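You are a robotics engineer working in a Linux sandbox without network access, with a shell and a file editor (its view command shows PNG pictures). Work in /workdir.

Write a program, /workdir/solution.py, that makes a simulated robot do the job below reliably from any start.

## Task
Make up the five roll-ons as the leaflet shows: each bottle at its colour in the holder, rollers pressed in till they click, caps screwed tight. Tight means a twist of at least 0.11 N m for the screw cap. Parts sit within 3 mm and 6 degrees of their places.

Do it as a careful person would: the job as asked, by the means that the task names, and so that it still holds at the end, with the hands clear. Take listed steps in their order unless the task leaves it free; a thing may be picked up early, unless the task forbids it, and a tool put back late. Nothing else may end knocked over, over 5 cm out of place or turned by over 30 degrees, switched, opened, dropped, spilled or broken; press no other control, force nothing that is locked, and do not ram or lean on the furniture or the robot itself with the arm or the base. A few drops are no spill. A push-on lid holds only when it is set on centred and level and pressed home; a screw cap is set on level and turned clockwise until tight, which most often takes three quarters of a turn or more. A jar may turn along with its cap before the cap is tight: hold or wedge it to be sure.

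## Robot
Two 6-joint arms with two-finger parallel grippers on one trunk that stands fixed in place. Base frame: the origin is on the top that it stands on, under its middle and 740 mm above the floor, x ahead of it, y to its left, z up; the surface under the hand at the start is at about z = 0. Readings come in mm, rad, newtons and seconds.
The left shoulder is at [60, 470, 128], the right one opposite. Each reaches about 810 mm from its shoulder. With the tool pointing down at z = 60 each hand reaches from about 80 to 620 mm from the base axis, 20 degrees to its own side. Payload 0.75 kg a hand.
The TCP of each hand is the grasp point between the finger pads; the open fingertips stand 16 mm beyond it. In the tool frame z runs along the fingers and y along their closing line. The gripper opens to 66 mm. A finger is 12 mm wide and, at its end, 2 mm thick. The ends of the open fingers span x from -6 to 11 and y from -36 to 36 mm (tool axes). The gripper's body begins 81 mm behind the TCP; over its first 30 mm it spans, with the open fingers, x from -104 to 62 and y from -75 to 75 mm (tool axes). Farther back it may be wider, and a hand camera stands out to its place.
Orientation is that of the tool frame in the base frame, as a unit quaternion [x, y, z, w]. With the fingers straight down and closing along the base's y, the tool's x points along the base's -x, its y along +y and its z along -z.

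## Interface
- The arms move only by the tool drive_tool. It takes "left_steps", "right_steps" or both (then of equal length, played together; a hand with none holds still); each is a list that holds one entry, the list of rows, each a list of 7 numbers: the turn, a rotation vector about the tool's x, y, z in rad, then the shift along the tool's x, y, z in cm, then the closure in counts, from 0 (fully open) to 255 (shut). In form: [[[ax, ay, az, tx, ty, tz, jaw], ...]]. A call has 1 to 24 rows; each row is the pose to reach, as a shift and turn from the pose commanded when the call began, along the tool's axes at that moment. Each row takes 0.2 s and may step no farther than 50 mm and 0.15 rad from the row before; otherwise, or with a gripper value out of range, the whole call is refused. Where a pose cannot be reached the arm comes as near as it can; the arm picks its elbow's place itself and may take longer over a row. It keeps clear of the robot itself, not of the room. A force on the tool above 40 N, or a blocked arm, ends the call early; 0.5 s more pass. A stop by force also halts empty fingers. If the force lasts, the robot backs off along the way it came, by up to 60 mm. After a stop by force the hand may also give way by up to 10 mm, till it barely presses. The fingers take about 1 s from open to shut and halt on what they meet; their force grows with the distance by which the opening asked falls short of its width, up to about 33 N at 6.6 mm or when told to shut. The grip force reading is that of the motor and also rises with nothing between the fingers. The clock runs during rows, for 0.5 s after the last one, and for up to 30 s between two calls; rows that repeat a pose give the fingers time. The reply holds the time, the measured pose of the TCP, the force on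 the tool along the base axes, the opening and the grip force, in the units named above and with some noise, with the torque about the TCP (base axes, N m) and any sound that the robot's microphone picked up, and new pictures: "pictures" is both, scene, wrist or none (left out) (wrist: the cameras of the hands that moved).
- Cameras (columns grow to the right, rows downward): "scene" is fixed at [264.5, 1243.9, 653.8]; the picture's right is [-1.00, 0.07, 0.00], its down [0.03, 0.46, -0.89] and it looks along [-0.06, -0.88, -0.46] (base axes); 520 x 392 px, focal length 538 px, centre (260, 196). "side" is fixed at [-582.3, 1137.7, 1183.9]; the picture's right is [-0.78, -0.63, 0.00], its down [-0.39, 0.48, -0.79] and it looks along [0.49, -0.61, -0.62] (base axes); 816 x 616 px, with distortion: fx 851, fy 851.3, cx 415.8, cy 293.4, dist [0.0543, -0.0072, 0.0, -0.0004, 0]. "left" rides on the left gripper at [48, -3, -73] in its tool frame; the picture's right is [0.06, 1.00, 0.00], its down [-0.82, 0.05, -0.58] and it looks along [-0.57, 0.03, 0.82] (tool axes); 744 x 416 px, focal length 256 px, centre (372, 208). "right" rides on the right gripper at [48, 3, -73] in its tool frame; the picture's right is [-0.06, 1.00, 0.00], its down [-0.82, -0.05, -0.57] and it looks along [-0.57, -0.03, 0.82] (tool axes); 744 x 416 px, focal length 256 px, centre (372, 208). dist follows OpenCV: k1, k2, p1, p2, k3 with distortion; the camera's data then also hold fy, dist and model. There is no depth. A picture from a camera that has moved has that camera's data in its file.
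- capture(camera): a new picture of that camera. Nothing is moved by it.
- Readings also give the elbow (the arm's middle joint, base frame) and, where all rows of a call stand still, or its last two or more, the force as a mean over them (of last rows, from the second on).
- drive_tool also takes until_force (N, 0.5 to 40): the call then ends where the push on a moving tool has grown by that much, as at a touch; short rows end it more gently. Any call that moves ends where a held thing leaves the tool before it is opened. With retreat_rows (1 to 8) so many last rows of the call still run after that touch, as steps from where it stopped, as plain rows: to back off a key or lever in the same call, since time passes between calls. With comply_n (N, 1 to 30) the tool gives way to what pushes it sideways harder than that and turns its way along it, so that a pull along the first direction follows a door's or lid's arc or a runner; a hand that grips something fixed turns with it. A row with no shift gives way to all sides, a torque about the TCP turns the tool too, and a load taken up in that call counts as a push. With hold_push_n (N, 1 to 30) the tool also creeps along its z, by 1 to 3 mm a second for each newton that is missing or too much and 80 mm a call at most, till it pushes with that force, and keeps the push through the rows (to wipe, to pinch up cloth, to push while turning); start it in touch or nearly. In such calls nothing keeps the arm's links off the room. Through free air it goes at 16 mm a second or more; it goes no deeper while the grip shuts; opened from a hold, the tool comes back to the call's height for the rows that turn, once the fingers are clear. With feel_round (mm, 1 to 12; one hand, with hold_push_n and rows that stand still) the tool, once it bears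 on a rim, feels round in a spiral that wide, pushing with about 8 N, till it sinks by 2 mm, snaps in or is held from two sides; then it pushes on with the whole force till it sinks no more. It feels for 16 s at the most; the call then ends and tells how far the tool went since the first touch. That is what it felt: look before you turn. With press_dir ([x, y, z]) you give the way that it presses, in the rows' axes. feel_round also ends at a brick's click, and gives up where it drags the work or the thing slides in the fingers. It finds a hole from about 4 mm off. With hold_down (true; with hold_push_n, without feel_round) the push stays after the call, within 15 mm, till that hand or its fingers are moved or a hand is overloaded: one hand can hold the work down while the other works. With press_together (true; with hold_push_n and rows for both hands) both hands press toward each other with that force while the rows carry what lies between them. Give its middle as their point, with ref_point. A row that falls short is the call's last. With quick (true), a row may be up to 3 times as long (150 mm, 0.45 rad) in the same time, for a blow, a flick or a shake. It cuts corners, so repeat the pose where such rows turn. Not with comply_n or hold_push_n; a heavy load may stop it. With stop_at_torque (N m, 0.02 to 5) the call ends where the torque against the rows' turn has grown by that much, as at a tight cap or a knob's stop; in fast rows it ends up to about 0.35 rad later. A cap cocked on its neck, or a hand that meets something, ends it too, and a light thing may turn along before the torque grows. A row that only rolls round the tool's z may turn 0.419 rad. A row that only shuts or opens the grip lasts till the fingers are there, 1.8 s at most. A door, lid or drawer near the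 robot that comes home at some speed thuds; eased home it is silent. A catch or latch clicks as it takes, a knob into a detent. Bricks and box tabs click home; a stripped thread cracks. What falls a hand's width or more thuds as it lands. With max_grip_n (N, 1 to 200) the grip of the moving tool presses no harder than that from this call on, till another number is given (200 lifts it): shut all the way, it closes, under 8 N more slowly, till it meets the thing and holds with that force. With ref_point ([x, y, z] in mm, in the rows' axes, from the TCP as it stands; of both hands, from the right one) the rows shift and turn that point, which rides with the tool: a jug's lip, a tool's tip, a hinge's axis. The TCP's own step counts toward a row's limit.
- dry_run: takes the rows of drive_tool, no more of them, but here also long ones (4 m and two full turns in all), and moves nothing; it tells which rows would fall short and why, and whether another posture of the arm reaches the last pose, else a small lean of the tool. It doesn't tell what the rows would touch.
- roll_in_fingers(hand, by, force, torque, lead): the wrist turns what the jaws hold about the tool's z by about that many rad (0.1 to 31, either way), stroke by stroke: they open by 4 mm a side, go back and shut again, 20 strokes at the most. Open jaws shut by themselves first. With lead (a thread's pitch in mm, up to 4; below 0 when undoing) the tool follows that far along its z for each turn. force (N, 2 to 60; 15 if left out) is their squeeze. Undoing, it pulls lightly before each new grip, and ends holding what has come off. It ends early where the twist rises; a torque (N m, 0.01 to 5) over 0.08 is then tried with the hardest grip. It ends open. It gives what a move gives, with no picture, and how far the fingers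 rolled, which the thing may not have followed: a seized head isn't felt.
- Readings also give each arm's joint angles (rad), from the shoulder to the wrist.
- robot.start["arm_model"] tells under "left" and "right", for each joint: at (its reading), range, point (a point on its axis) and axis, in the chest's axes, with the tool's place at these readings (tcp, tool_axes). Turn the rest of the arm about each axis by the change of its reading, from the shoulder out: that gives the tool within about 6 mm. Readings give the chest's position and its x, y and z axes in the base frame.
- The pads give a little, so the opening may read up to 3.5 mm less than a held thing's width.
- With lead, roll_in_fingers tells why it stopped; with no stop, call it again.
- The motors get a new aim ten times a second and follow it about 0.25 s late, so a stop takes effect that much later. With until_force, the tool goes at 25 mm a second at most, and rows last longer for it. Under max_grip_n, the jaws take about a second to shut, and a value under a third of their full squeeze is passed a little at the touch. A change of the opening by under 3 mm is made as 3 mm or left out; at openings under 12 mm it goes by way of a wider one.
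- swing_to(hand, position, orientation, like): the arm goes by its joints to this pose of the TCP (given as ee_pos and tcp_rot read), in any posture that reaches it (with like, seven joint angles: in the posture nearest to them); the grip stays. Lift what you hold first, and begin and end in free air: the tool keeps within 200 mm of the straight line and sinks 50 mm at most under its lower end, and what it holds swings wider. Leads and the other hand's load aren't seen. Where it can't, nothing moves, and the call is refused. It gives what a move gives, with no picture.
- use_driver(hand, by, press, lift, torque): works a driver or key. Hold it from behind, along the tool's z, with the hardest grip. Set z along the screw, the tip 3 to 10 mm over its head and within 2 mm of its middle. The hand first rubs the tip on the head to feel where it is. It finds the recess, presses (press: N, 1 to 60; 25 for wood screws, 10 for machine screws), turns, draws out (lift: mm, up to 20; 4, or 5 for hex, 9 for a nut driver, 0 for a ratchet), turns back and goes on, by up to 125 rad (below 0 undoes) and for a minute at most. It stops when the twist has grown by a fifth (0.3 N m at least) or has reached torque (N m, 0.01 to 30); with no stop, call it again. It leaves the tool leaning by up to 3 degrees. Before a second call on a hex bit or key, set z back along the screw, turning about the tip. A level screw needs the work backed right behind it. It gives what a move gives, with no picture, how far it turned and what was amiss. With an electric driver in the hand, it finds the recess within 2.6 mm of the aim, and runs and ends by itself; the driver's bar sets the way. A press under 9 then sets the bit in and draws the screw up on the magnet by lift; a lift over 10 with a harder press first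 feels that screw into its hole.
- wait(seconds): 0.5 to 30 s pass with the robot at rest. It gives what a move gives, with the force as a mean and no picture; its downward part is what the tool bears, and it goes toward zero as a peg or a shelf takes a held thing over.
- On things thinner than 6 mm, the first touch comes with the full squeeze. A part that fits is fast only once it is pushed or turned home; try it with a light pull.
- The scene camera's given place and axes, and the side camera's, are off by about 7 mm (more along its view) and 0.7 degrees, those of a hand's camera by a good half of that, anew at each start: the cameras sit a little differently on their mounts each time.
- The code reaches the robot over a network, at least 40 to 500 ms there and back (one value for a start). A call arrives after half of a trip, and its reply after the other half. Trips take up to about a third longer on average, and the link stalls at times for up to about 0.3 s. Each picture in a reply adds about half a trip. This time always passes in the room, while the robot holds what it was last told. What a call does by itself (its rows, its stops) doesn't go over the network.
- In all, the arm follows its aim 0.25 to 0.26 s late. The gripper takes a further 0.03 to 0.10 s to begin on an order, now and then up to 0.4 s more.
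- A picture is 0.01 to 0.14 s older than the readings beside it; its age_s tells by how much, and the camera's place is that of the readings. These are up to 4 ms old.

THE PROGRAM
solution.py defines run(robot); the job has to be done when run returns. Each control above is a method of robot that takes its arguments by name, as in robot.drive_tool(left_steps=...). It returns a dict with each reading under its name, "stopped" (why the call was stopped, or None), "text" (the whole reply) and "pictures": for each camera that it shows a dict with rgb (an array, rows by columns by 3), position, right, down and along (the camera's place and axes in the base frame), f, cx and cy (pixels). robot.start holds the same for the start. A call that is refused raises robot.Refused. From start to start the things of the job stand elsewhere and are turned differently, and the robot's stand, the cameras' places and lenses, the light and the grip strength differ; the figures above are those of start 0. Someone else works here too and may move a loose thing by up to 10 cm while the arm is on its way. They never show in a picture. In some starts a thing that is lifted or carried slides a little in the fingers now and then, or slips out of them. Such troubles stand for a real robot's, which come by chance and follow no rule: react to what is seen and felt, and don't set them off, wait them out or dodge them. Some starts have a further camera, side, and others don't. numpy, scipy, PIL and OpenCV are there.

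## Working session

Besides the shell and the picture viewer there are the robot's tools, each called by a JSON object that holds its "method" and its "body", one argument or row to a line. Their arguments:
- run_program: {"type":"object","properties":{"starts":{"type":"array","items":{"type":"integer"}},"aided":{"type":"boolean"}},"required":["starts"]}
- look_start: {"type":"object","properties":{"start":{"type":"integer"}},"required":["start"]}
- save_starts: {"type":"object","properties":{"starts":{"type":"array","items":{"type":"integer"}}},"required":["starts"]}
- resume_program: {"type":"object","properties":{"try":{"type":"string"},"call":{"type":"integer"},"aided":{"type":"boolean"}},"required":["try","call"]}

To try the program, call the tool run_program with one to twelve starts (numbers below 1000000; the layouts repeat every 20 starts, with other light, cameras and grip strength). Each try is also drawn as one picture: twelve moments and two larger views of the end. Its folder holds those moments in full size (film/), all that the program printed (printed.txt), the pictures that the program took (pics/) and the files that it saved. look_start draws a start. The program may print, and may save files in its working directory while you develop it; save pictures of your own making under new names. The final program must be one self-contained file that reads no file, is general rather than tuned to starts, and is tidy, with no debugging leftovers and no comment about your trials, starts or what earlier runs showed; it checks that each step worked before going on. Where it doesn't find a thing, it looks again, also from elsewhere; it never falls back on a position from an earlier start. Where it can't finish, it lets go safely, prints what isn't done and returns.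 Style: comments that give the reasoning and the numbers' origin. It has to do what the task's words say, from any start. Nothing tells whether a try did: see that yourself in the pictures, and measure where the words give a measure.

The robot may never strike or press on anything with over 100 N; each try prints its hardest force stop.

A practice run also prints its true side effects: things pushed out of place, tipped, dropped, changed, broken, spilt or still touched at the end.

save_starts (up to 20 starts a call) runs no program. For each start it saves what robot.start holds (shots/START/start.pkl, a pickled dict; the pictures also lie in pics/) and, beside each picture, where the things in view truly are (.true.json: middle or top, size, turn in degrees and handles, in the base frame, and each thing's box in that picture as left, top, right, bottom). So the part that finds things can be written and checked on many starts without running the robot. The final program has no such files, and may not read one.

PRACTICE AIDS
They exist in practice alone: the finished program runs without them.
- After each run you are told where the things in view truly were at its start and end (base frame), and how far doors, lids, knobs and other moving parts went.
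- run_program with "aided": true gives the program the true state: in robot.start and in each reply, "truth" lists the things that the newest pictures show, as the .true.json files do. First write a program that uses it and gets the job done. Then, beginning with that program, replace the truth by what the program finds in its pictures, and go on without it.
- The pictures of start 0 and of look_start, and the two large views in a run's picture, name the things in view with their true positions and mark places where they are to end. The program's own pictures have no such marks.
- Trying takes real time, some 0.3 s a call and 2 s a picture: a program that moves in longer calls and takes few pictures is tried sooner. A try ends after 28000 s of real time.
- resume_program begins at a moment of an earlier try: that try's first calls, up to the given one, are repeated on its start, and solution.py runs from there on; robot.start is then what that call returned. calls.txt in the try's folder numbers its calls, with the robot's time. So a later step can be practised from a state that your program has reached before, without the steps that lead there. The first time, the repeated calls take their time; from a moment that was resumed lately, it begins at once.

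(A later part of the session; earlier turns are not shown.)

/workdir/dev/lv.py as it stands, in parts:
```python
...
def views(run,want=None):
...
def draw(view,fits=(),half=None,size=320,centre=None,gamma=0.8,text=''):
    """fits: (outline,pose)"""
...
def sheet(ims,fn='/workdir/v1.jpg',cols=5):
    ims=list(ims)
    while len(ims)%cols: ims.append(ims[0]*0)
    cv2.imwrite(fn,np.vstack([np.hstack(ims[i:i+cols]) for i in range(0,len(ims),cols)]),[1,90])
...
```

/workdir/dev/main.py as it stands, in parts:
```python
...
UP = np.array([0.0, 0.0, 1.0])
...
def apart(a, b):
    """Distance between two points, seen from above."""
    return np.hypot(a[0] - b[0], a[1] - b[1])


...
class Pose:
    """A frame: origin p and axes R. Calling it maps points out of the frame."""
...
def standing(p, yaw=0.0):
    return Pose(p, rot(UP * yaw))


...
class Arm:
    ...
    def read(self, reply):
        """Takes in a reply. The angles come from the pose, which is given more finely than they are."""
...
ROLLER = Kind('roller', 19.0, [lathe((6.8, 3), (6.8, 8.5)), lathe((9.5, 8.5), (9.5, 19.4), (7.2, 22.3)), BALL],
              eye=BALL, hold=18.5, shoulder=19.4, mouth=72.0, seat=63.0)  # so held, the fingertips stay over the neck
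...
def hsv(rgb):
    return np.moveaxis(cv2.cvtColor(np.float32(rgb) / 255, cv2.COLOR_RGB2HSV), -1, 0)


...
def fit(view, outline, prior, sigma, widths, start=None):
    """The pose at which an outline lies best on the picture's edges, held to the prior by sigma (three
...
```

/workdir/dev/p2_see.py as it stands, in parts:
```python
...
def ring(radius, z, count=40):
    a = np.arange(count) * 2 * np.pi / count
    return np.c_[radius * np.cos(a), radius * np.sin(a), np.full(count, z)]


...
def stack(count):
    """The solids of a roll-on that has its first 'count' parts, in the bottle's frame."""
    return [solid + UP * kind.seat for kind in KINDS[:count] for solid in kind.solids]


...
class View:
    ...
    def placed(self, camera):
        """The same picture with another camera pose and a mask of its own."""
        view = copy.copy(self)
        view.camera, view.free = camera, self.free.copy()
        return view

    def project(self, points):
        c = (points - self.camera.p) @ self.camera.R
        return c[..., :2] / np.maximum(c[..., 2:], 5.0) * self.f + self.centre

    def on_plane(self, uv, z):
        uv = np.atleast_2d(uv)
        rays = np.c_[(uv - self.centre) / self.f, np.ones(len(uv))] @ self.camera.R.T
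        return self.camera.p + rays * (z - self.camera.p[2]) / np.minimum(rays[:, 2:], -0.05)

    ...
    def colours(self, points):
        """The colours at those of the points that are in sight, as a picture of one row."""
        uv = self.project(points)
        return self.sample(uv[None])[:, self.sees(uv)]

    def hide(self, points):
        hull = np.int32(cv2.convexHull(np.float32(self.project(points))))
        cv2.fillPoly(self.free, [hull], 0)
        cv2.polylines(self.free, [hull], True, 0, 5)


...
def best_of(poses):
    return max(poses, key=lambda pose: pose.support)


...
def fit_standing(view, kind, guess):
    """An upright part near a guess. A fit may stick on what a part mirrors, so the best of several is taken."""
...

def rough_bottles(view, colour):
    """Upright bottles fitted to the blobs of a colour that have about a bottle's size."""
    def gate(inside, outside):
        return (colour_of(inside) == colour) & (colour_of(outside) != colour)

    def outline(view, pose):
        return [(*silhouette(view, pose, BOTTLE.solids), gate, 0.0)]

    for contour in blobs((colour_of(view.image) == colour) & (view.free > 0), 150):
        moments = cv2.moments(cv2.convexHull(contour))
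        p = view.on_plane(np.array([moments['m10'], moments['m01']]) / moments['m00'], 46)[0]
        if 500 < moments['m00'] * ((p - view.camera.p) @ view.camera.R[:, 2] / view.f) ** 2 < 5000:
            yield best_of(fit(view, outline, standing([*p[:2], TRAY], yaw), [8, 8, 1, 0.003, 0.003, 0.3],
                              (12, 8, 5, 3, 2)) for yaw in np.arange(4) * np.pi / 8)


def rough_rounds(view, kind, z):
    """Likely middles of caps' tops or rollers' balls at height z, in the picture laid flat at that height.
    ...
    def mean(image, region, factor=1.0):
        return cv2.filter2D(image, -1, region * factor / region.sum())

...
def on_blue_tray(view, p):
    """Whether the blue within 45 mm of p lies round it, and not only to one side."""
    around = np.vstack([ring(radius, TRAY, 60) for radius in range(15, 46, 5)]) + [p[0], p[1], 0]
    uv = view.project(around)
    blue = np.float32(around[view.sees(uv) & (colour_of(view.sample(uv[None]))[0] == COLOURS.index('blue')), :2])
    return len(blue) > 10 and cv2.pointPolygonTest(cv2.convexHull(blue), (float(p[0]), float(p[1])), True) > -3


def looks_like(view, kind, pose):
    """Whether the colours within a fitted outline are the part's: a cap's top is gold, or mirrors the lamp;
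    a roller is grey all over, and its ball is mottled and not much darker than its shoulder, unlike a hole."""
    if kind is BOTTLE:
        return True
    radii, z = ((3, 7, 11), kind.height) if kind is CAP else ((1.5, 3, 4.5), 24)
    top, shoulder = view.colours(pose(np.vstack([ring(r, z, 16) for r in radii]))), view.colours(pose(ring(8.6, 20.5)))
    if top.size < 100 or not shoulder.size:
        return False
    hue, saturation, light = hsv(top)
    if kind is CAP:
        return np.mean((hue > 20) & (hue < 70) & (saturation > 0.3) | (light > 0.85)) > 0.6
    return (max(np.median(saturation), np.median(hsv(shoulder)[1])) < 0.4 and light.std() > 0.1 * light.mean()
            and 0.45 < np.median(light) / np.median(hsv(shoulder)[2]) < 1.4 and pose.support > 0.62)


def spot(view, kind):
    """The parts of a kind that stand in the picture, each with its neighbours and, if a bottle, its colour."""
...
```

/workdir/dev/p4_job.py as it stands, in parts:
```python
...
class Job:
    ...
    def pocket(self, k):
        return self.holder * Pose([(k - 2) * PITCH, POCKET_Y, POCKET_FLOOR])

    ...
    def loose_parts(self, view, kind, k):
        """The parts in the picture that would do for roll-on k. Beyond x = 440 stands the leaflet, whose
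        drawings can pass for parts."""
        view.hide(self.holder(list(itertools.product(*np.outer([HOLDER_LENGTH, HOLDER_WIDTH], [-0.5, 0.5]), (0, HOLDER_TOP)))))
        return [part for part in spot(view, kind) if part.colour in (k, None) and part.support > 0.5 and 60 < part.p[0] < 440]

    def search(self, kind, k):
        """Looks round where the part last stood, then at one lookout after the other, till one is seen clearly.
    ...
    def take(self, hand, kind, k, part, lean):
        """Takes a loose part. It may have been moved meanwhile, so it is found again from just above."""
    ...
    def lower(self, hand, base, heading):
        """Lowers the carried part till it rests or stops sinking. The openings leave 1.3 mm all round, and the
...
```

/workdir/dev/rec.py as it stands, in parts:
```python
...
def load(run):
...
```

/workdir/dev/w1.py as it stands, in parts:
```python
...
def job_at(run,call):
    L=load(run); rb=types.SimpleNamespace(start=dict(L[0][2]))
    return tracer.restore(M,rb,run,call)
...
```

```bash
cd /workdir/dev; cp main.py main_033.py; ls; cat lv.py; cat w1.py; cat y2.py; cat z1.py; cat z4.py; ls /workdir /workdir/runs 2>/dev/null | head -60
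```

```text
D.pkl
D2.pkl
F.pkl
F2.pkl
__pycache__
a1.py
a2.py
a3.py
a4.py
a5.py
a6.py
a7.py
a8.py
a9.py
b1.py
bak
build.py
c1.py
c2.py
c3.py
c4.py
c5.py
c6.py
cal.pkl
cal0.pkl
cand_c.pkl
cand_r.pkl
core.py
d1.py
dbg.py
dv.py
e1.py
e1s.py
e2.py
e2s.py
e3.py
fing.py
job.py
job_old.py
kin.py
low.pkl
lv.py
m1.py
main.py
main_031.py
main_032.py
main_033.py
p1_arm.py
p2_see.py
p3_hand.py
p4_job.py
plot.py
rec.py
rows.pkl
rv.pkl
see.py
seq.pkl
shape.pkl
show.py
t1.py
t2.py
t3.py
t4.py
t5.py
t6.py
t7.py
t8.py
t9.py
tr.py
tracer.py
u1.py
u2.py
u3.py
u4.py
u5.py
vis0.py
w1.py
w2.py
w3.py
w4.py
wrapper.py
x1.py
x2.py
x3.py
y1.py
y10.py
y2.py
y3.py
y4.py
y5.py
y6.py
y7.py
y8.py
y9.py
z1.py
z2.py
z3.py
z4.py
z5.py
z6.py
"""dev: views of a traced run"""
import numpy as np,cv2,glob
from rec import load,unpack
from main import *
import main as M
np.set_printoptions(precision=1,suppress=True,linewidth=220)
def views(run,want=None):
    out={}; last=None; n=0
    for name,k,r in load(run):
        if name=='capture': last=r
        if name=='note' and k[0]=='view' and (want is None or k[1] in want):
            _,n,side,gap,tool,mount,kind,held=k; pic=unpack(last['pictures'][side])
            tool,mount=Pose(*tool),Pose(*mount); v=View(pic,tool*mount)
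            for hull in FINGER_HULLS:
                for sign in(1,-1): v.hide(tool((hull+SIDEWAYS*gap/2)*[1,sign,1]))
            v.rgb,v.tool,v.mount,v.gap,v.side,v.n,v.run=pic['rgb'],tool,mount,gap,side,n,run
            v.kind={x.name:x for x in KINDS}.get(kind); v.held=held and Pose(*held); v.truth=last.get('truth') or []
            out[n]=v
    return out
def draw(view,fits=(),half=None,size=320,centre=None,gamma=0.8,text=''):
    """fits: (outline,pose)"""
    pts=[]
    for outline,pose in fits:
        for P,N,gate,bias in outline(view,pose):
            if not len(P): continue
            uv=view.project(pose(P)); sh,ok,st=find_edges(view,uv+bias*N,N,2,gate)
            pts+=[(u,(255,128,0) if not s else (0,255,0) if g else (0,0,255)) for u,g,s in zip(uv,ok&(abs(sh)<1),view.sees(uv))]
    U=np.array([p[0] for p in pts]) if pts else np.array([[172,8],[572,408.]])
    c=np.array(centre) if centre is not None else (U.min(0)+U.max(0))/2
    half=half or (U.max(0)-U.min(0)).max()*0.62; z=size/2/half
    im=cv2.warpAffine(view.rgb[:,:,::-1]//1,np.array([[z,0,size/2-z*c[0]],[0,z,size/2-z*c[1]]]),(size,size),flags=cv2.INTER_CUBIC)
    im=(255*(im/255)**gamma).astype(np.uint8)
    for u,col in pts: cv2.circle(im,tuple(np.int32(((u-c)*z+size/2)*8)),7,col,-1,cv2.LINE_AA,3)
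    return label(im,text)
def sheet(ims,fn='/workdir/v1.jpg',cols=5):
    ims=list(ims)
    while len(ims)%cols: ims.append(ims[0]*0)
    cv2.imwrite(fn,np.vstack([np.hstack(ims[i:i+cols]) for i in range(0,len(ims),cols)]),[1,90])
def label(im,t):
    for i,l in enumerate(t.split('\n')): cv2.putText(im,l,(3,13+14*i),0,0.42,(0,0,0),3); cv2.putText(im,l,(3,13+14*i),0,0.42,(0,255,255),1)
    return im
def whole(v,s=0.6): return label(cv2.resize((255*(v.rgb[:,:,::-1]/255)**0.8).astype(np.uint8),None,fx=s,fy=s,interpolation=cv2.INTER_AREA),str(v.n))
def frame(V):
    """true frame -> program frame, from the run's holder"""
    import re
    run=next(iter(V.values())).run
    l=[l for l in open(glob.glob(f'/workdir/runs/{run}*')[0]+'/trace.txt') if 'calibrate' in l][-1]
    x,y,z,a=map(float,re.search(r'<(\S+) (\S+) (\S+) y(\S+?)>',l).groups())
    h=[t for v in V.values() for t in v.truth if 'holder' in t['name']][0]
    return np.array([x,y,0])-[*h['centre'][:2],0]
def things(v,name,off=0):
    return [Pose(np.array([*t['centre'][:2],t['foot_top_z'][0]])+off,rot(UP*np.radians(t['yaw']))) for t in v.truth if name in t['name'] and not t['tilt']]

def holder_of(run):
    import re
    l=[l for l in open(glob.glob(f'/workdir/runs/{run}*')[0]+'/trace.txt') if 'calibrate' in l][-1]
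    x,y,z,a=map(float,re.search(r'<(\S+) (\S+) (\S+) y(\S+?)>',l).groups())
    return standing([x,y,0],np.radians(a))
def hide_holder(v,H):
    v.hide(H([[x*148,y*38,z] for x in(1,-1) for y in(1,-1) for z in(0,32)]))
    for t in v.truth:
        if t['foot_top_z'][0]>6 and 'bottle' in t['name']:
            k=int(round(H.inverse()(np.array(t['centre']))[0]/58))
            for s in stack(2): v.hide((H*Pose([k*58,POCKET_Y,8]))(s))
from lv import *
import tracer,types
from rec import load
def job_at(run,call):
    L=load(run); rb=types.SimpleNamespace(start=dict(L[0][2]))
    return tracer.restore(M,rb,run,call)
if __name__=='__main__':
  ims=[]
  for run,ns,tk in(('026_start22',(338,340,342),0),('026_start23',(196,199,201),1)):
    V=views(run); j=job_at(run,ns[0])
    ns=[n for n in V if ns[0]-3<=n<=ns[-1]][-3:]
    for n in ns:
        v=V[n]; hand=j.hands[v.side=='right']; taker=j.hands[tk]; hand.kind,hand.held=v.kind,v.held; kind=v.kind
        for s in kind.solids: v.hide((v.tool*v.held)(s))
        im=(255*(v.rgb[:,:,::-1]/255)**0.8).astype(np.uint8); im[v.free==0]//=2
        H=j.holder.inverse()
        for x in range(120,346,15):
            for y in range(-210,211,15):
                p=np.array([x,y,0.])
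                if not np.any(np.abs(H(p)[:2]) > (HOLDER_LENGTH / 2 + 35, HOLDER_WIDTH / 2 + 35)): continue
                us=any(j.fits(hand, hand.pose_for(p, yaw), kind.opening, j.obstacles(), 40, 10) and j.grip_at(taker, kind, standing(p, yaw), (), [0], 10) for yaw in (ALL_ROUND if j.grip_at(taker, CAP if kind is BOTTLE else kind, Pose(p), (), [0], 10) else ()))
                b=is_bare(v,p,36); b2=is_bare(v,p,27)
                u=tuple(np.int32(v.project(p)))
                cv2.circle(im,u,5 if us else 2,(0,255,0) if b else (0,255,255) if b2 else (0,0,255),-1)
        ims.append(label(cv2.resize(im,None,fx=.7,fy=.7,interpolation=cv2.INTER_AREA),str(n)))
  sheet(ims,cols=3)
import glob,re,sys,collections
C=collections.Counter()
for d in sorted(glob.glob(f'/workdir/runs/{sys.argv[1]}*')):
    L=open(d+'/trace.txt').read().split('\n'); kind=None; pressed=False; buf=[]
    for l in L:
        m=re.match(r' *(\d+) +add\((\w+),(\d)',l)
        if m: kind,k=m.group(2),m.group(3)
        if 'offer ->' in l: buf=[]
        elif 'lower(' in l:
            pressed=any('press(' in b for b in buf); st=any('~' in b and 'until' in b for b in buf)
            ok='True' in l
            C[kind,pressed,ok]+=1
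            if pressed or not ok: print(d[-7:],kind,k,'stop' if st else '    ',re.sub(r'lower\(.*?\) ->','',l.strip())[:130])
        else: buf.append(l)
for k in sorted(C): print(k,C[k])
import json,glob,pickle,types,sys
from main import *
import main as M
def layout(n):
    T={}
    for f in glob.glob(f'/workdir/shots/{n}/pics/*.true.json'):
        d=json.load(open(f))
        for t in (d if isinstance(d,list) else d.get('things',d)): T[(t['name'],tuple(t['centre']))]=t
    T=list(T.values())
    H=[t for t in T if 'holder' in t['name']][0]
    rs=[t for t in T if 'roller' in t['name'] or 'screw' in t['name']]; bs=[t for t in T if 'bottle' in t['name']]
    tray=standing([*np.mean([t['centre'][:2] for t in rs],0),0],np.radians(rs[0]['yaw']))
    black=standing([*np.mean([t['centre'][:2] for t in bs],0),0],np.radians(bs[0]['yaw']))
    return standing([*H['centre'][:2],0],np.radians(H['yaw'])),tray,black,T
def job(n):
    st=pickle.load(open(f'/workdir/shots/{n}/start.pkl','rb'))
    return Job(types.SimpleNamespace(start=st))
if __name__=='__main__':
  ims=[]
  for n in range(20):
    H,tray,black,T=layout(n); j=job(n); j.holder=H; j.done=[2]*5
    im=np.full((260,300,3),255,np.uint8)
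    px=lambda p:(int(150-p[1]*0.5),int(250-p[0]*0.55))
    for P,h,c in((H,(148,38),(0,0,0)),(tray,(128,68),(255,0,0)),(black,(100,70),(90,90,90))):
        cv2.polylines(im,[np.int32([px(P([a*h[0],b*h[1],0])) for a,b in((1,1),(1,-1),(-1,-1),(-1,1))])],True,c,1)
    cnt=[0,0,0]
    for x in range(120,391,15):
        for y in range(-210,211,15):
            p=np.array([x,y,0.])
            if not np.any(np.abs(H.inverse()(p)[:2]) > (148+35,38+35)) or not np.any(np.abs(tray.inverse()(p)[:2]) > (128+32,68+32)): continue
            for i,ln in enumerate((0,-0.09,-0.21)):
                if all(j.grip_at(h,CAP,standing(p),[ln],10) for h in j.hands):
                    cv2.circle(im,px(p),3,((0,180,0),(0,180,255),(0,0,255))[i],-1); cnt[i]+=1; break
    cv2.putText(im,'%d %s'%(n,cnt),(3,14),0,0.5,(0,0,0),1); ims.append(im)
  cv2.imwrite('/workdir/v1.png',np.vstack([np.hstack(ims[i:i+5]) for i in range(0,20,5)]))
"""bare_place choices replayed on the logged pictures"""
from w1 import *
import sys,re,os,time
for d in sorted(glob.glob('/workdir/runs/032*')):
    run=os.path.basename(d); L=open(d+'/trace.txt').read().split('\n'); s=''; seenk=set()
    for l in L:
        m=re.match(r' *(\d+) +bare_place\((\w),(\w+)\) -> <(\S+) (\S+)',l)
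        if not m or m[3] in seenk: continue
        seenk.add(m[3]); n=int(m[1]); V=views(run,set(range(n-12,n+1))); j=job_at(run,n); kind={x.name:x for x in KINDS}[m[3]]
        v=V[max(V)]
        for kk,c in enumerate(j.done):
            for solid in stack(c): v.hide(j.pocket(kk)(np.maximum(solid,[-np.inf,-np.inf,BOTTLE.mouth])))
        asked=[]; j.overlook=lambda h,p:(asked.append(int(p[1])),v)[1]; t=time.time()
        try: r=j.bare_place(j.right,kind,[(j.right,0),(j.left,0)]).p[:2]
        except Trouble: r=None
        s+=' | %s was %s,%s now %s %s %.1fs'%(m[3],m[4],m[5],r,asked,time.time()-t)
    print(run[-3:],s)
/workdir:
dev
m_left.jpg
m_right.jpg
m_scene.jpg
m_side.jpg
mont.py
ov.py
pics
reach.py
runs
shots
solution.py
start0
v1.jpg
v1.png
v2.jpg

/workdir/runs:
002_start0
003_start13
003_start3
003_start6
004_start7
005_start11
005_start14
005_start8
006_start0
006_start11
007_start0
008_start0
009_start8
010_start0
011_start0
012_start0
013_start0
014_start0
015_start0
016_start0
017_start0
018_start0
019_start0
020_start0
021_start0
021_start3
022_start0
023_start0
024_start0
025_start0
026_start21
026_start22
026_start23
026_start24
026_start25
026_start28
027_start40
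027_start46
027_start47
027_start49
```

```bash
cd /workdir/dev; cat tracer.py wrapper.py tr.py show.py build.py
```

```text
"""dev: runs main with a log of calls (log.pkl) and of method results (trace.txt)"""
import time,pickle,numpy as np,traceback,copy
from rec import Rec
np.set_printoptions(precision=1,suppress=True,linewidth=250)
def show(M,x):
    if isinstance(x,M.Pose):
        s='<%.1f %.1f %.1f y%.0f'%(*x.p,np.degrees(x.yaw))
        if 0.02<x.tilt<2: s+=' t%.0f'%np.degrees(x.tilt)
        if hasattr(x,'support'): s+=' s%.2f n%d'%(x.support,x.count)
        if getattr(x,'colour',None) is not None: s+=' c%d'%x.colour
        return s+'>'
    if isinstance(x,M.Kind): return x.name
    if isinstance(x,M.Arm): return x.side[0].upper()
    if isinstance(x,(M.View,M.Job)) or callable(x): return ''
    if isinstance(x,(list,tuple)): return '['+' '.join(show(M,y) for y in x[:7])+']'
    if isinstance(x,(float,np.floating)): return '%.2f'%x
    return str(x)
def true_bottle(M,robot,k):
    T=robot.truth or []; h=[t for t in T if 'holder' in t['name']]; b=[t for t in T if t['name'].startswith(M.COLOURS[k])]
    return 'true yaw %.0f tilt %s'%((b[0]['yaw']-h[0]['yaw']+45)%90-45,b[0]['tilt']) if h and b else ''
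def install(M,robot,out):
    depth=[0]
    def wrapf(owner,name,enter=False,extra=None):
        fn=getattr(owner,name); static=isinstance(owner,type) and isinstance(owner.__dict__.get(name),staticmethod)
        def w(*a,**k):
            head=name+'('+','.join(s for s in (show(M,x) for x in a if not(isinstance(x,list) and name!='x')) if s)+')'
            if enter: out.write('%4d '%robot.n+' '*depth[0]+head+'\n')
            depth[0]+=1
            try: r=fn(*a,**k)
            except Exception as e:
                out.write('%4d '%robot.n+' '*depth[0]+'!! %s %r\n'%(name,e)); raise
            finally: depth[0]-=1; out.flush()
            out.write('%4d '%robot.n+' '*depth[0]+(name if enter else head)+' -> '+(extra(a,r) if extra else show(M,r))+'\n'); out.flush()
            return r
        setattr(owner,name,staticmethod(w) if static else w)
    st=lambda h:'%s F%s gap%.1f %s %s'%(show(M,h.tool),h.force,h.gap,(h.stopped or '')[:95],[s for s in h.sounds if s][-2:] or '')
    for n in('add','search','take','grab','set_down','offer','clear_hands'): wrapf(M.Job,n,True)
    wrapf(M.Job,'screw',True,lambda a,r:'turned %.1f'%a[0].turned); wrapf(M.Job,'find_holder_again',extra=lambda a,r:show(M,a[0].holder))
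    for n in('see_base','grip_for'): wrapf(M.Job,n)
    wrapf(M.Job,'inspect',extra=lambda a,r:'%s %s'%(show(M,r),'yaw %.1f '%np.degrees(M.wrap(r.yaw-a[0].holder.yaw,np.pi/2))+true_bottle(M,robot,a[3])))
    for n in getattr(M,'TRACED',()): wrapf(M.Job,n,True)
    wrapf(M.Job,'calibrate',extra=lambda a,r:'%s L%s R%s %s'%(len(a[1]),(a[0].left.error*1e3).round(),(a[0].right.error*1e3).round(),show(M,a[0].holder)))
    wrapf(M.Job,'lower',extra=lambda a,r:'%s foot %s '%(a[1].height_over(a[2])<a[0].rest(a[1].kind)+4.5,(a[2].inverse()*a[1].tool*a[1].held).p)+st(a[1]))
    wrapf(M.Job,'press',extra=lambda a,r:st(a[0]))
    wrapf(M.Hand,'find_mount'); wrapf(M,'spot')
    wrapf(M.Hand,'see_held',extra=lambda a,r:show(M,a[0].tool*a[0].held)+' held'+show(M,a[0].held))
    wrapf(M.Hand,'close_on',extra=lambda a,r:'gap %.1f held %s'%(a[0].gap,show(M,a[0].held)))
    wrapf(M.Hand,'let_go',extra=lambda a,r:st(a[0]))
    wrapf(M.Job,'bare_place')
    look=M.Hand.look
    def lk(h):
        v=look(h); v.n=robot.n; robot.note('view',robot.n,h.side,h.gap,(h.tool.p,h.tool.R),(h.mount.p,h.mount.R),h.kind and h.kind.name,h.held and (h.held.p,h.held.R)); return v
    M.Hand.look=lk
    add=M.Job.add
    def ad(j,*a,**k):
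        robot.note('state',robot.n,dict(done=list(j.done),holder=(j.holder.p,j.holder.R),hands=[(h.error,h.mount.p,h.mount.R,h.jaw) for h in j.hands])); return add(j,*a,**k)
    M.Job.add=ad
    play=M.Arm.play
    def pl(h,aims,**o):
        try: play(h,aims,**o)
        finally:
            if h.stopped or h.sounds[-1:] not in([''],[]) or 'stop_at_torque' in o: out.write('%4d      ~ %s %s q5 %.2f\n'%(robot.n,list(o),st(h),h.q[5]))
    M.Arm.play=pl
def go(M,robot,fn=None):
    robot=Rec(robot); out=open('trace.txt','w'); install(M,robot,out); t=time.time(); c=time.process_time()
    try: (fn or M.run)(robot)
    except Exception: out.write(traceback.format_exc()); raise
    finally: out.write('real %.0f cpu %.0f\n'%(time.time()-t,time.process_time()-c)); out.flush()

def restore(M,robot,run,call):
    """the Job as it stood at the last add() begun up to this call of a run"""
    from rec import load
    L=load(run); st=[k[2] for n,k,r in L if n=='note' and k[0]=='state' and k[1]<=call][-1]
    for key in('arm_model','chest position'): robot.start.setdefault(key,L[0][2][key])
    j=M.Job(robot); j.done=st['done']; j.holder=M.Pose(*st['holder'])
    for h,(e,p,R,jaw) in zip(j.hands,st['hands']): h.error,h.mount,h.jaw=e,M.Pose(p,R),jaw
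    return j
import sys
sys.path.insert(0,'/workdir/dev')
import main, tracer
def run(robot):
    tracer.go(main,robot)
"""tr.py RUN a b : trace lines by call number;  tr.py RUN : troubles"""
import sys,glob,re
for d in sorted(glob.glob(f'/workdir/runs/{sys.argv[1]}*')):
    L=open(d+'/trace.txt').read().split('\n')
    if len(sys.argv)==2:
        print(d.split('/')[-1],L[-2]); cur=''; last=None
        for l in L:
            if re.match(r' *\d+ +add\(',l): cur=l.strip()
            if '!!' in l:
                key=(l[:4],l[l.index('Trouble') if 'Trouble' in l else 0:])
                if key!=last: print('   ',cur,'|',l.strip()[:150])
                last=key
    else:
        a,b=int(sys.argv[2]),int(sys.argv[3])
        for l in L:
            if l[:4].strip().isdigit() and a<=int(l[:4])<=b and not re.search(r'grip_for|-> None$|search ->|!! add',l): print(l.replace("'stop_at_torque', 'hold_push_n', 'press_dir'","T").replace("'hold_push_n', 'press_dir'","P")[:int(sys.argv[4]) if len(sys.argv)>4 else 190])
import sys,numpy as np
from rec import load
np.set_printoptions(precision=2,suppress=True,linewidth=220)
run,a,b=sys.argv[1],int(sys.argv[2]),int(sys.argv[3])
n=0
for name,k,r in load(run):
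    if name=='note':
        if a<=n<=b: print('   #',*k)
        continue
    if name=='refused':
        if a<=n<=b: print('REFUSED',k['name'],r)
        continue
    if name!='start': n+=1
    if not a<=n<=b or name=='start': continue
    if name=='capture': print(n,'cap',k['camera']); continue
    side=k.get('hand') or ('left' if 'left_steps' in k else 'right')
    o={x:y for x,y in k.items() if 'steps' not in x and x!='hand'}
    rows=k.get(side+'_steps',[[]])[0]
    if name=='dry_run': print(n,name,r.get('text')); continue
    print(n,side[0],name[:5],len(rows),np.round(rows[-1],2) if rows else '',o or '','->',np.array(r[side+'_ee_pos']),'F',np.array(r[side+'_wrist_force']),'Mz',r[side+'_moment'][2],'gap',r[side+'_finger_gap'],r['stopped'] or '', r.get('sound',''))
    if len(sys.argv)>4:
        print('     ',' | '.join(l for l in r['text'].split('\n') if not l.startswith(('left_','right_','chest','clock','left joints','right joints'))), np.array(r[side+'_joint angles']))
"""joins the parts into dev/main.py"""
import os
d=os.path.dirname(os.path.abspath(__file__))
parts=[''.join(l for l in open(f'{d}/{n}.py') if '# DEV' not in l).strip('\n') for n in('p1_arm','p2_see','p3_hand','p4_job')]
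open(d+'/main.py','w').write('\n\n\n'.join(parts)+'\n')
```

```bash
cd /workdir/dev; python tr.py 033 | cut -c1-200; python tr.py 033_start122 395 470 170
```

```text
033_start102 real 3130 cpu 23
    298 add(roller,2) | 334   !! take Trouble('the roller is no longer there')
    338 add(roller,2) | 343   !! take Trouble('the roller is no longer there')
    381 add(roller,3) | 419   !! take Trouble('the roller is no longer there')
033_start115 real 3948 cpu 31
    715 add(cap,3) | 768   !! offer Trouble('the blue place is not where it was')
    789 add(cap,3) | 811   !! offer Trouble('the blue place is not where it was')
    833 add(cap,3) | 862   !! offer Trouble('the blue place is not where it was')
    884 add(cap,3) | 892   !! take Trouble('the cap is no longer there')
033_start121 real 3531 cpu 25
033_start122 real 1582 cpu 13
    306 add(roller,2) | 374  !! add Trouble('the roller did not click')
    383 add(roller,2) | 395  !! add Trouble('the roller did not click')
    404 add(roller,2) | 413   !! grab Trouble('the roller is not between the fingers')
    417 add(roller,2) | 449   !! take Trouble('the roller is no longer there')
    453 add(roller,2) | 458   !! take Trouble('the roller is no longer there')
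    461 add(roller,2) | 536  !! add Trouble('the roller does not go in')
033_start123 real 2683 cpu 20
033_start124 real 3360 cpu 21
    556 add(cap,1) | 585   !! take Trouble('the cap can not be gripped where it stands')
033_start125 real 3139 cpu 26
    67 add(bottle,1) | 120  !! add Trouble('the bottle has tipped in the fingers')
033_start128 real 3224 cpu 24
033_start129 real 3078 cpu 22
033_start132 real 2792 cpu 22
033_start133 real 2970 cpu 21
    389 add(roller,4) | 428   !! take Trouble('the roller is no longer there')
033_start135 real 2649 cpu 27
    713 add(cap,3) | 745   !! take Trouble('the cap is no longer there')
    750 add(cap,3) | 783    !! grab Trouble('the fingers met something')
    787 add(cap,3) | 814   !! offer Trouble('the blue place is not where it was')
    835 add(cap,3) | 860   !! offer Trouble('the blue place is not where it was')
    881 add(cap,3) | 907   !! offer Trouble('the blue place is not where it was')
    928 add(cap,3) | 948   !! offer Trouble('the blue place is not where it was')
 395  press(L,30) -> <283.5 103.5 99.1 y4> F[-3.7  8.8 30.2] gap17.4  
 395 clear_hands()
 399  let_go(L) -> <280.9 106.9 98.8 y5> F[-0.6  2.4 -0.2] gap32.5  
 404  find_holder_again(L) -> <282.3 109.2 0.0 y94>
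 404 add(roller,2)
 404  grab(L,roller,<276.4 108.7 72.5 y94>,-0.00,3.22,2)
 413   !! grab Trouble('the roller is not between the fingers')
 413 clear_hands()
 417  find_holder_again(L) -> <282.3 109.2 0.0 y94>
 417 add(roller,2)
 417  search(roller,2)
 419   spot(roller) -> []
 424   spot(roller) -> [<282.8 -161.1 11.1 y-0 s0.90 n43>]
 426  bare_place(R,roller) -> <210.0 0.0 0.0 y90>
 426  take(R,roller,2,<282.8 -161.1 11.1 y-0 s0.90 n43>,-0.18)
 430   spot(roller) -> [<281.9 -161.0 11.4 y0 s0.89 n67> <287.4 -113.1 11.3 y-0 s0.81 n44>]
 430   grab(R,roller,<281.9 -161.0 11.4 y0 s0.89 n67>,-0.18,1.57)
 435    close_on(R,roller,<282.0 -160.5 10.3 y-0 s0.89 n77>) -> gap 17.4 held <1.9 0.0 28.7 y-180>
 435  set_down(R,<210.0 0.0 0.0 y90>)
 439   see_held(R) -> <211.5 1.3 29.7 y90> held<1.7 -0.2 29.3 y180 s0.77 n40>
 442   let_go(R) -> <210.6 -3.3 28.7 y-91> F[-0.8 -1.3  0.5] gap32.5  ['snap']
 443  set_down -> <212.5 2.7 -0.0 y90>
 443  take(L,roller,2,<212.5 2.7 -0.0 y90>,-0.18)
 449   spot(roller) -> []
 449   !! take Trouble('the roller is no longer there')
 449 clear_hands()
 453  find_holder_again(L) -> <282.3 109.2 0.0 y94>
 453 add(roller,2)
 453  search(roller,2)
 455   spot(roller) -> [<210.4 -1.9 -0.3 y0 s0.77 n37>]
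 455  take(L,roller,2,<210.4 -1.9 -0.3 y0 s0.77 n37>,-0.24)
 458   spot(roller) -> []
 458   !! take Trouble('the roller is no longer there')
 458 clear_hands()
 461  find_holder_again(L) -> <282.3 109.2 0.0 y94>
 461 add(roller,2)
 461  search(roller,2)
 463   spot(roller) -> [<211.2 -1.3 -0.1 y-0 s0.73 n36>]
 463  take(L,roller,2,<211.2 -1.3 -0.1 y-0 s0.73 n36>,-0.30)
 466   spot(roller) -> [<210.8 -0.1 0.4 y-0 s0.70 n43>]
 466   grab(L,roller,<210.8 -0.1 0.4 y-0 s0.70 n43>,-0.30,1.57)
```

```bash
cd /workdir/dev; cat > k1.py <<'E'
"""missed rollers at take"""
from lv import *
import sys
cases=[('033_start122',449,(210.6,-1.5)),('033_start122',458,(210.6,-1.5)),('033_start102',334,None),('033_start102',343,None),('033_start102',419,None),('033_start133',428,None)]
import re,glob
ims=[]
for run,n,p in cases:
    v=views(run,{n})[n]
    if p is None:
        L=[l for l in open(glob.glob(f'/workdir/runs/{run}')[0]+'/trace.txt') if ' take(' in l and int(l[:4])<=n][-1]
        p=tuple(map(float,re.search(r'<(\S+) (\S+) ',L).groups()))
    R=rough_rounds(v,ROLLER,26)
    near=[r for r in R if apart(r,p)<15]
    print(run,n,p,'rough',len(R),[r for r in near])
    for r in near or [np.array([*p,26.])]:
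        part=fit_standing(v,ROLLER,standing(v.on_plane(v.project(r),22)[0]-UP*22))
        top, shoulder = v.colours(part(np.vstack([ring(q, 24, 16) for q in (1.5,3,4.5)]))), v.colours(part(ring(8.6, 20.5)))
        hue,sat,light=hsv(top)
        print('   ',part.p,'sup %.2f'%part.support,'blue',on_blue_tray(v,r),'n',top.size,'sat %.2f %.2f'%(np.median(sat),np.median(hsv(shoulder)[1])),'std %.2f'%(light.std()/light.mean()),'ratio %.2f'%(np.median(light)/np.median(hsv(shoulder)[2])))
        ims.append(draw(v,[(ROLLER.edges,part)],half=45,size=300,text='%s %d'%(run[-3:],n)))
sheet(ims,cols=6)
E
python k1.py
```

```text
033_start122 449 (210.6, -1.5) rough 1 [array([209.3,  -7.2,  26. ])]
    [209.5  -3.3   0.4] sup 0.49 blue False n 144 sat 0.21 0.25 std 0.24 ratio 1.03
033_start122 458 (210.6, -1.5) rough 1 [array([208.6,  -8.6,  26. ])]
    [208.5  -6.2  -0.2] sup 0.55 blue False n 144 sat 0.22 0.28 std 0.20 ratio 1.36
033_start102 334 (210.4, 4.3) rough 1 [array([208.6,  -2.5,  26. ])]
    [209.8  -0.6  -0.1] sup 0.54 blue False n 144 sat 0.25 0.30 std 0.22 ratio 1.27
033_start102 343 (210.6, 3.1) rough 1 [array([208.8,  -2.3,  26. ])]
    [210.2  -0.3  -0.2] sup 0.58 blue False n 144 sat 0.25 0.30 std 0.21 ratio 1.11
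033_start102 419 (211.4, 1.8) rough 1 [array([209.8,  -3.4,  26. ])]
    [210.8  -2.5  -0.3] sup 0.57 blue False n 144 sat 0.25 0.30 std 0.23 ratio 1.15
033_start133 428 (269.8, -59.3) rough 0 []
    [270.6 -56.3   0.3] sup 0.10 blue False n 144 sat 0.35 0.35 std 0.01 ratio 1.01
```

View /workdir/v1.jpg

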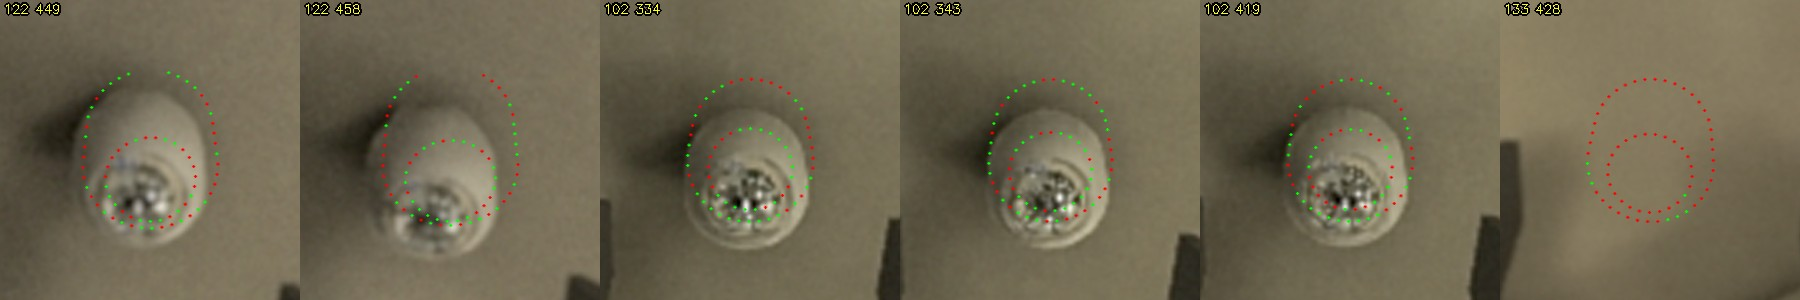

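```bash
cd /workdir/dev; cat > k2.py <<'E'
from lv import *
import sys,re,glob
cases=[('033_start122',449,(210.6,-1.5)),('033_start122',458,(210.6,-1.5)),('033_start102',334,(210.4,4.3)),('033_start102',343,(210.6,3.1)),('033_start102',419,(211.4,1.8)),('033_start122',466,(210.8,0))]
ims=[]
for run,n,p in cases:
    v=views(run,{n})[n]
    r=[r for r in rough_rounds(v,ROLLER,26) if apart(r,p)<15][0]
    g=standing(v.on_plane(v.project(r),22)[0]-UP*22)
    F=[]
    for dx in (-2,0,2):
      for dy in np.arange(-8,5,2):
        f=fit(v,ROLLER.edges,Pose(g.p+[dx,dy,0],g.R),[2.5,2.5,1.5,.003,.003,1e-3],(4,3,2)); F.append(f)
    F.sort(key=lambda f:-f.support)
    print(run,n,'cam',v.camera.p,'guess',g.p,[ (f.p.round(1).tolist(),round(f.support,2)) for f in F[:4]])
    ims.append(draw(v,[(ROLLER.edges,F[0])],half=45,size=300,text='%s %d'%(run[-3:],n)))
sheet(ims,cols=6)
E
python k2.py
```

```text
033_start122 449 cam [215.  -63.1 130.4] guess [209.1  -5.1   0. ] [([210.9, -0.5, 0.9], np.float64(0.78)), ([211.1, -2.4, -0.5], np.float64(0.7)), ([209.2, -1.7, 0.2], np.float64(0.61)), ([211.3, -4.5, -0.4], np.float64(0.51))]
033_start122 458 cam [215.2 -72.8 125.2] guess [208.3  -6.1   0. ] [([210.9, -3.4, 0.2], np.float64(0.65)), ([211.0, -2.3, -0.5], np.float64(0.58)), ([210.5, -7.9, 0.1], np.float64(0.54)), ([208.5, -6.2, 0.1], np.float64(0.51))]
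033_start102 334 cam [213.6 -46.7 144.2] guess [208.4  -1.    0. ] [([210.3, 3.8, 1.0], np.float64(0.91)), ([206.7, 1.6, -0.3], np.float64(0.63)), ([210.3, 1.6, -0.3], np.float64(0.58)), ([209.2, 3.9, -0.1], np.float64(0.56))]
033_start102 343 cam [215.  -52.8 145.3] guess [208.6  -0.6   0. ] [([210.3, 4.2, 0.7], np.float64(0.83)), ([210.5, 1.7, -0.5], np.float64(0.63)), ([207.1, 1.5, 0.1], np.float64(0.55)), ([209.2, 4.4, -0.3], np.float64(0.54))]
033_start102 419 cam [215.8 -49.6 144.6] guess [209.6  -1.9   0. ] [([211.3, 1.5, 0.7], np.float64(0.86)), ([210.5, 2.1, -0.9], np.float64(0.8)), ([211.4, 0.3, -0.3], np.float64(0.7)), ([207.6, 0.2, -0.2], np.float64(0.61))]
033_start122 466 cam [215.2 -73.2 117.1] guess [210.4  -0.3   0. ] [([210.6, 0.5, 0.1], np.float64(0.68)), ([211.1, -2.2, -0.2], np.float64(0.66)), ([210.4, 1.2, -0.6], np.float64(0.63)), ([212.6, -1.9, -0.5], np.float64(0.51))]
```

View /workdir/v1.jpg

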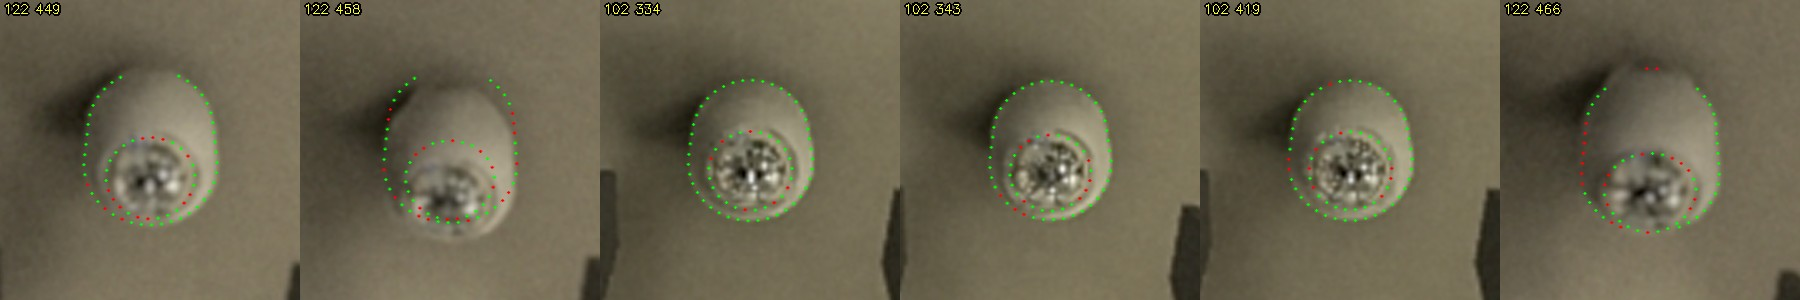

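```bash
cd /workdir/dev; cat > k3.py <<'E'
"""old v new fit_standing on all spot(roller/cap) views"""
from w1 import *
import sys,re,glob,os,time
old=M.fit_standing
def new(view, kind, guess):
    prior, sigma = standing(guess.p, guess.yaw), [2.5, 2.5, 1.5, 0.003, 0.003, 0.1 if kind is BOTTLE else 1e-3]
    if kind is ROLLER and guess.p[2] > RACK / 2:
        kind = copy.copy(ROLLER); kind.solids = ROLLER.solids[1:]
    return best_of(fit(view, kind.edges, prior, sigma, widths, Pose(prior.p + shift, prior.R))
                   for shift in (0, *ring(1.5, 0, 4), *ring(4, 0, 8)) for widths in ((4, 3, 2), (8, 5, 3, 2)))
ims=[]; tot=0; T=[0,0]
for d in sorted(glob.glob('/workdir/runs/'+sys.argv[1]+'*')):
    run=os.path.basename(d); L=open(d+'/trace.txt').read().split('\n')
    ns={int(l[:4]):l for l in L if ' spot('+sys.argv[2] in l}
    if not ns: continue
    V=views(run,set(ns)); kind={x.name:x for x in KINDS}[sys.argv[2]]
    for n,v in V.items():
        j=job_at(run,n)
        for kk,c in enumerate(j.done):
            for solid in stack(c): v.hide(j.pocket(kk)(np.maximum(solid,[-np.inf,-np.inf,BOTTLE.mouth])))
        R=[]
        for i,f in enumerate((old,new)):
            M.fit_standing=f; t=time.process_time(); R.append(j.loose_parts(v.placed(v.camera),kind,0)); T[i]+=time.process_time()-t
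        tot+=len(R[1])
        for p in R[1]:
            o=[q for q in R[0] if apart(q.p,p.p)<10]
            if not o or apart(o[0].p,p.p)>1.2:
                txt='%s %d\n%s s%.2f\nold %s'%(run[-3:],n,p.p.round(0),p.support,'%.1f s%.2f'%(apart(o[0].p,p.p),o[0].support) if o else None)
                ims.append(draw(v,[(kind.edges,p)],half=40,size=180,text=txt))
        for q in R[0]:
            if not any(apart(q.p,p.p)<10 for p in R[1]): ims.append(draw(v,[(kind.edges,q)],half=40,size=180,text='%s %d LOST s%.2f'%(run[-3:],n,q.support)))
print(tot,len(ims),T)
if ims: sheet(ims[:60],cols=10)
E
timeout 570 python k3.py 033 roller
```

```text
326 10 [50.12887739699988, 106.94978633699995]
```

View /workdir/v1.jpg

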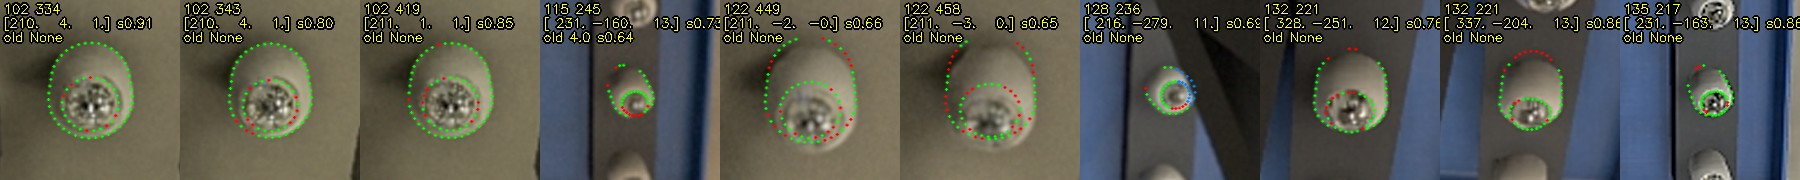

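```bash
cd /workdir/dev; python - <<'E'
s=open('k3.py').read()
a=s.index("    return best_of(fit"); b=s.index("ims=[]; tot")
s=s[:a]+'''    best = prior
    for shifts in ring(4, 0, 8), ring(1.5, 0, 4):
        best = best_of(fit(view, kind.edges, prior, sigma, widths, Pose(best.p + shift, prior.R))
                       for shift in (0, *shifts) for widths in ((4, 3, 2), (8, 5, 3, 2)))
    return best
'''+s[b:]
s=s.replace("if ims: sheet(ims[:60],cols=10)","if ims: sheet(ims[:40],fn='/workdir/v_%s.jpg'%sys.argv[2],cols=10)")
s=s.replace("j.loose_parts(v.placed(v.camera),kind,0)","j.loose_parts(v.placed(v.camera),kind,j.done.index(0) if kind is BOTTLE and 0 in j.done else 0)")
open('k3.py','w').write(s)
E
(timeout 560 python k3.py 033 roller > o1.txt 2>&1 &) ; timeout 560 python k3.py 033 cap; cat o1.txt
```

```text
323 2 [29.40010246500005, 67.80193916100009]
```

```bash
cd /workdir/dev; timeout 560 python k3.py 033 bottle; cat o1.txt; python - <<'E'
import cv2,numpy as np,os
ims=[cv2.imread(f'/workdir/v_{k}.jpg') for k in('roller','cap','bottle') if os.path.exists(f'/workdir/v_{k}.jpg')]
cv2.imwrite('/workdir/v1.jpg',np.vstack(ims))
E
```

```text
127 0 [33.430076393999926, 67.83496543199996]
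328 12 [56.7136734819998, 129.10222733100002]
```

View /workdir/v1.jpg

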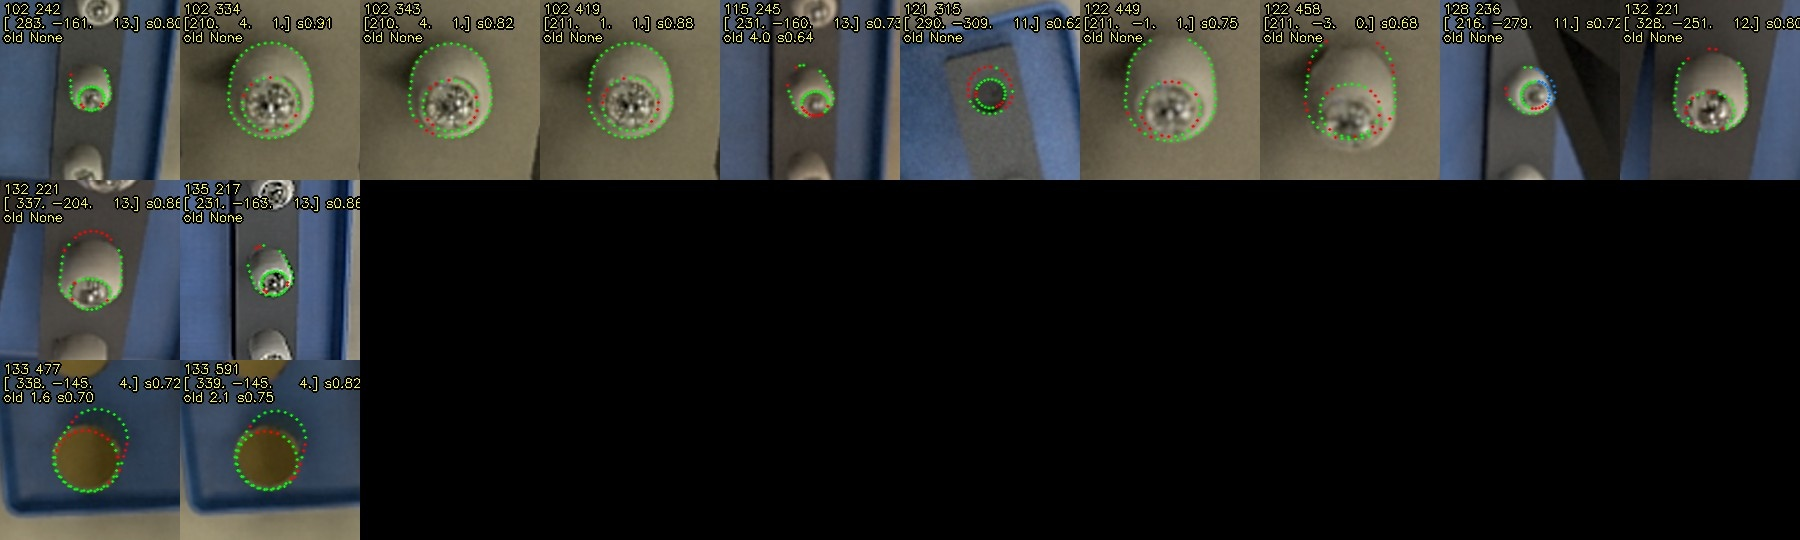

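```bash
cd /workdir/dev; python - <<'E'
s=open('p2_see.py').read()
a=s.index("    return best_of(fit(view, kind.edges, prior, sigma, widths, Pose(prior.p + shift"); b=s.index("def rough_bottles")
s=s[:a]+'''    best = prior
    for shifts in ring(4, 0, 8), ring(1.5, 0, 4):
        best = best_of(fit(view, kind.edges, prior, sigma, widths, Pose(best.p + shift, prior.R))
                       for shift in (0, *shifts) for widths in ((4, 3, 2), (8, 5, 3, 2)))
    return best


'''+s[b:]
s=s.replace("pose.support > 0.62)","pose.support > 0.65)")
open('p2_see.py','w').write(s)
E
python build.py
cat > k4.py <<'E'
"""per-step data of lower(): heights and Fz"""
import glob,re,sys,os,numpy as np,pickle
from rec import load
out=[]
for d in sorted(glob.glob('/workdir/runs/03[23]*')):
    run=os.path.basename(d); L=open(d+'/trace.txt').read().split('\n'); seqs=[]; a=None
    for l in L:
        m=re.match(r' *(\d+) +add\((\w+),(\d)',l)
        if m: kind,k=m.group(2),m.group(3)
        if 'offer ->' in l: a=int(l[:4])
        m=re.match(r' *(\d+) +lower\((\w).*-> (\w+) foot \[(.*?)\]',l)
        if m: seqs.append((a,int(m[1]),m[2],m[3]=='True',np.array(m[4].split(),float),kind,k))
    if not seqs: continue
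    R={}; n=0
    for name,kw,r in load(run):
        if name in('note','refused','start'): continue
        n+=1
        if name=='drive_tool': R[n]={x:r[x] for x in r if x.endswith(('ee_pos','wrist_force'))}
    for a,b,s,ok,foot,kind,k in seqs:
        side={'L':'left','R':'right'}[s]
        z=np.array([R[i][side+'_ee_pos'][2] for i in range(a,b+1) if i in R]); F=np.array([R[i][side+'_wrist_force'] for i in range(a,b+1) if i in R])
        out.append((run,a,kind,k,ok,foot,z-z[-1]+foot[2],F))
pickle.dump(out,open('low2.pkl','wb')); print(len(out))
E
timeout 570 python k4.py
```

```text
341
```

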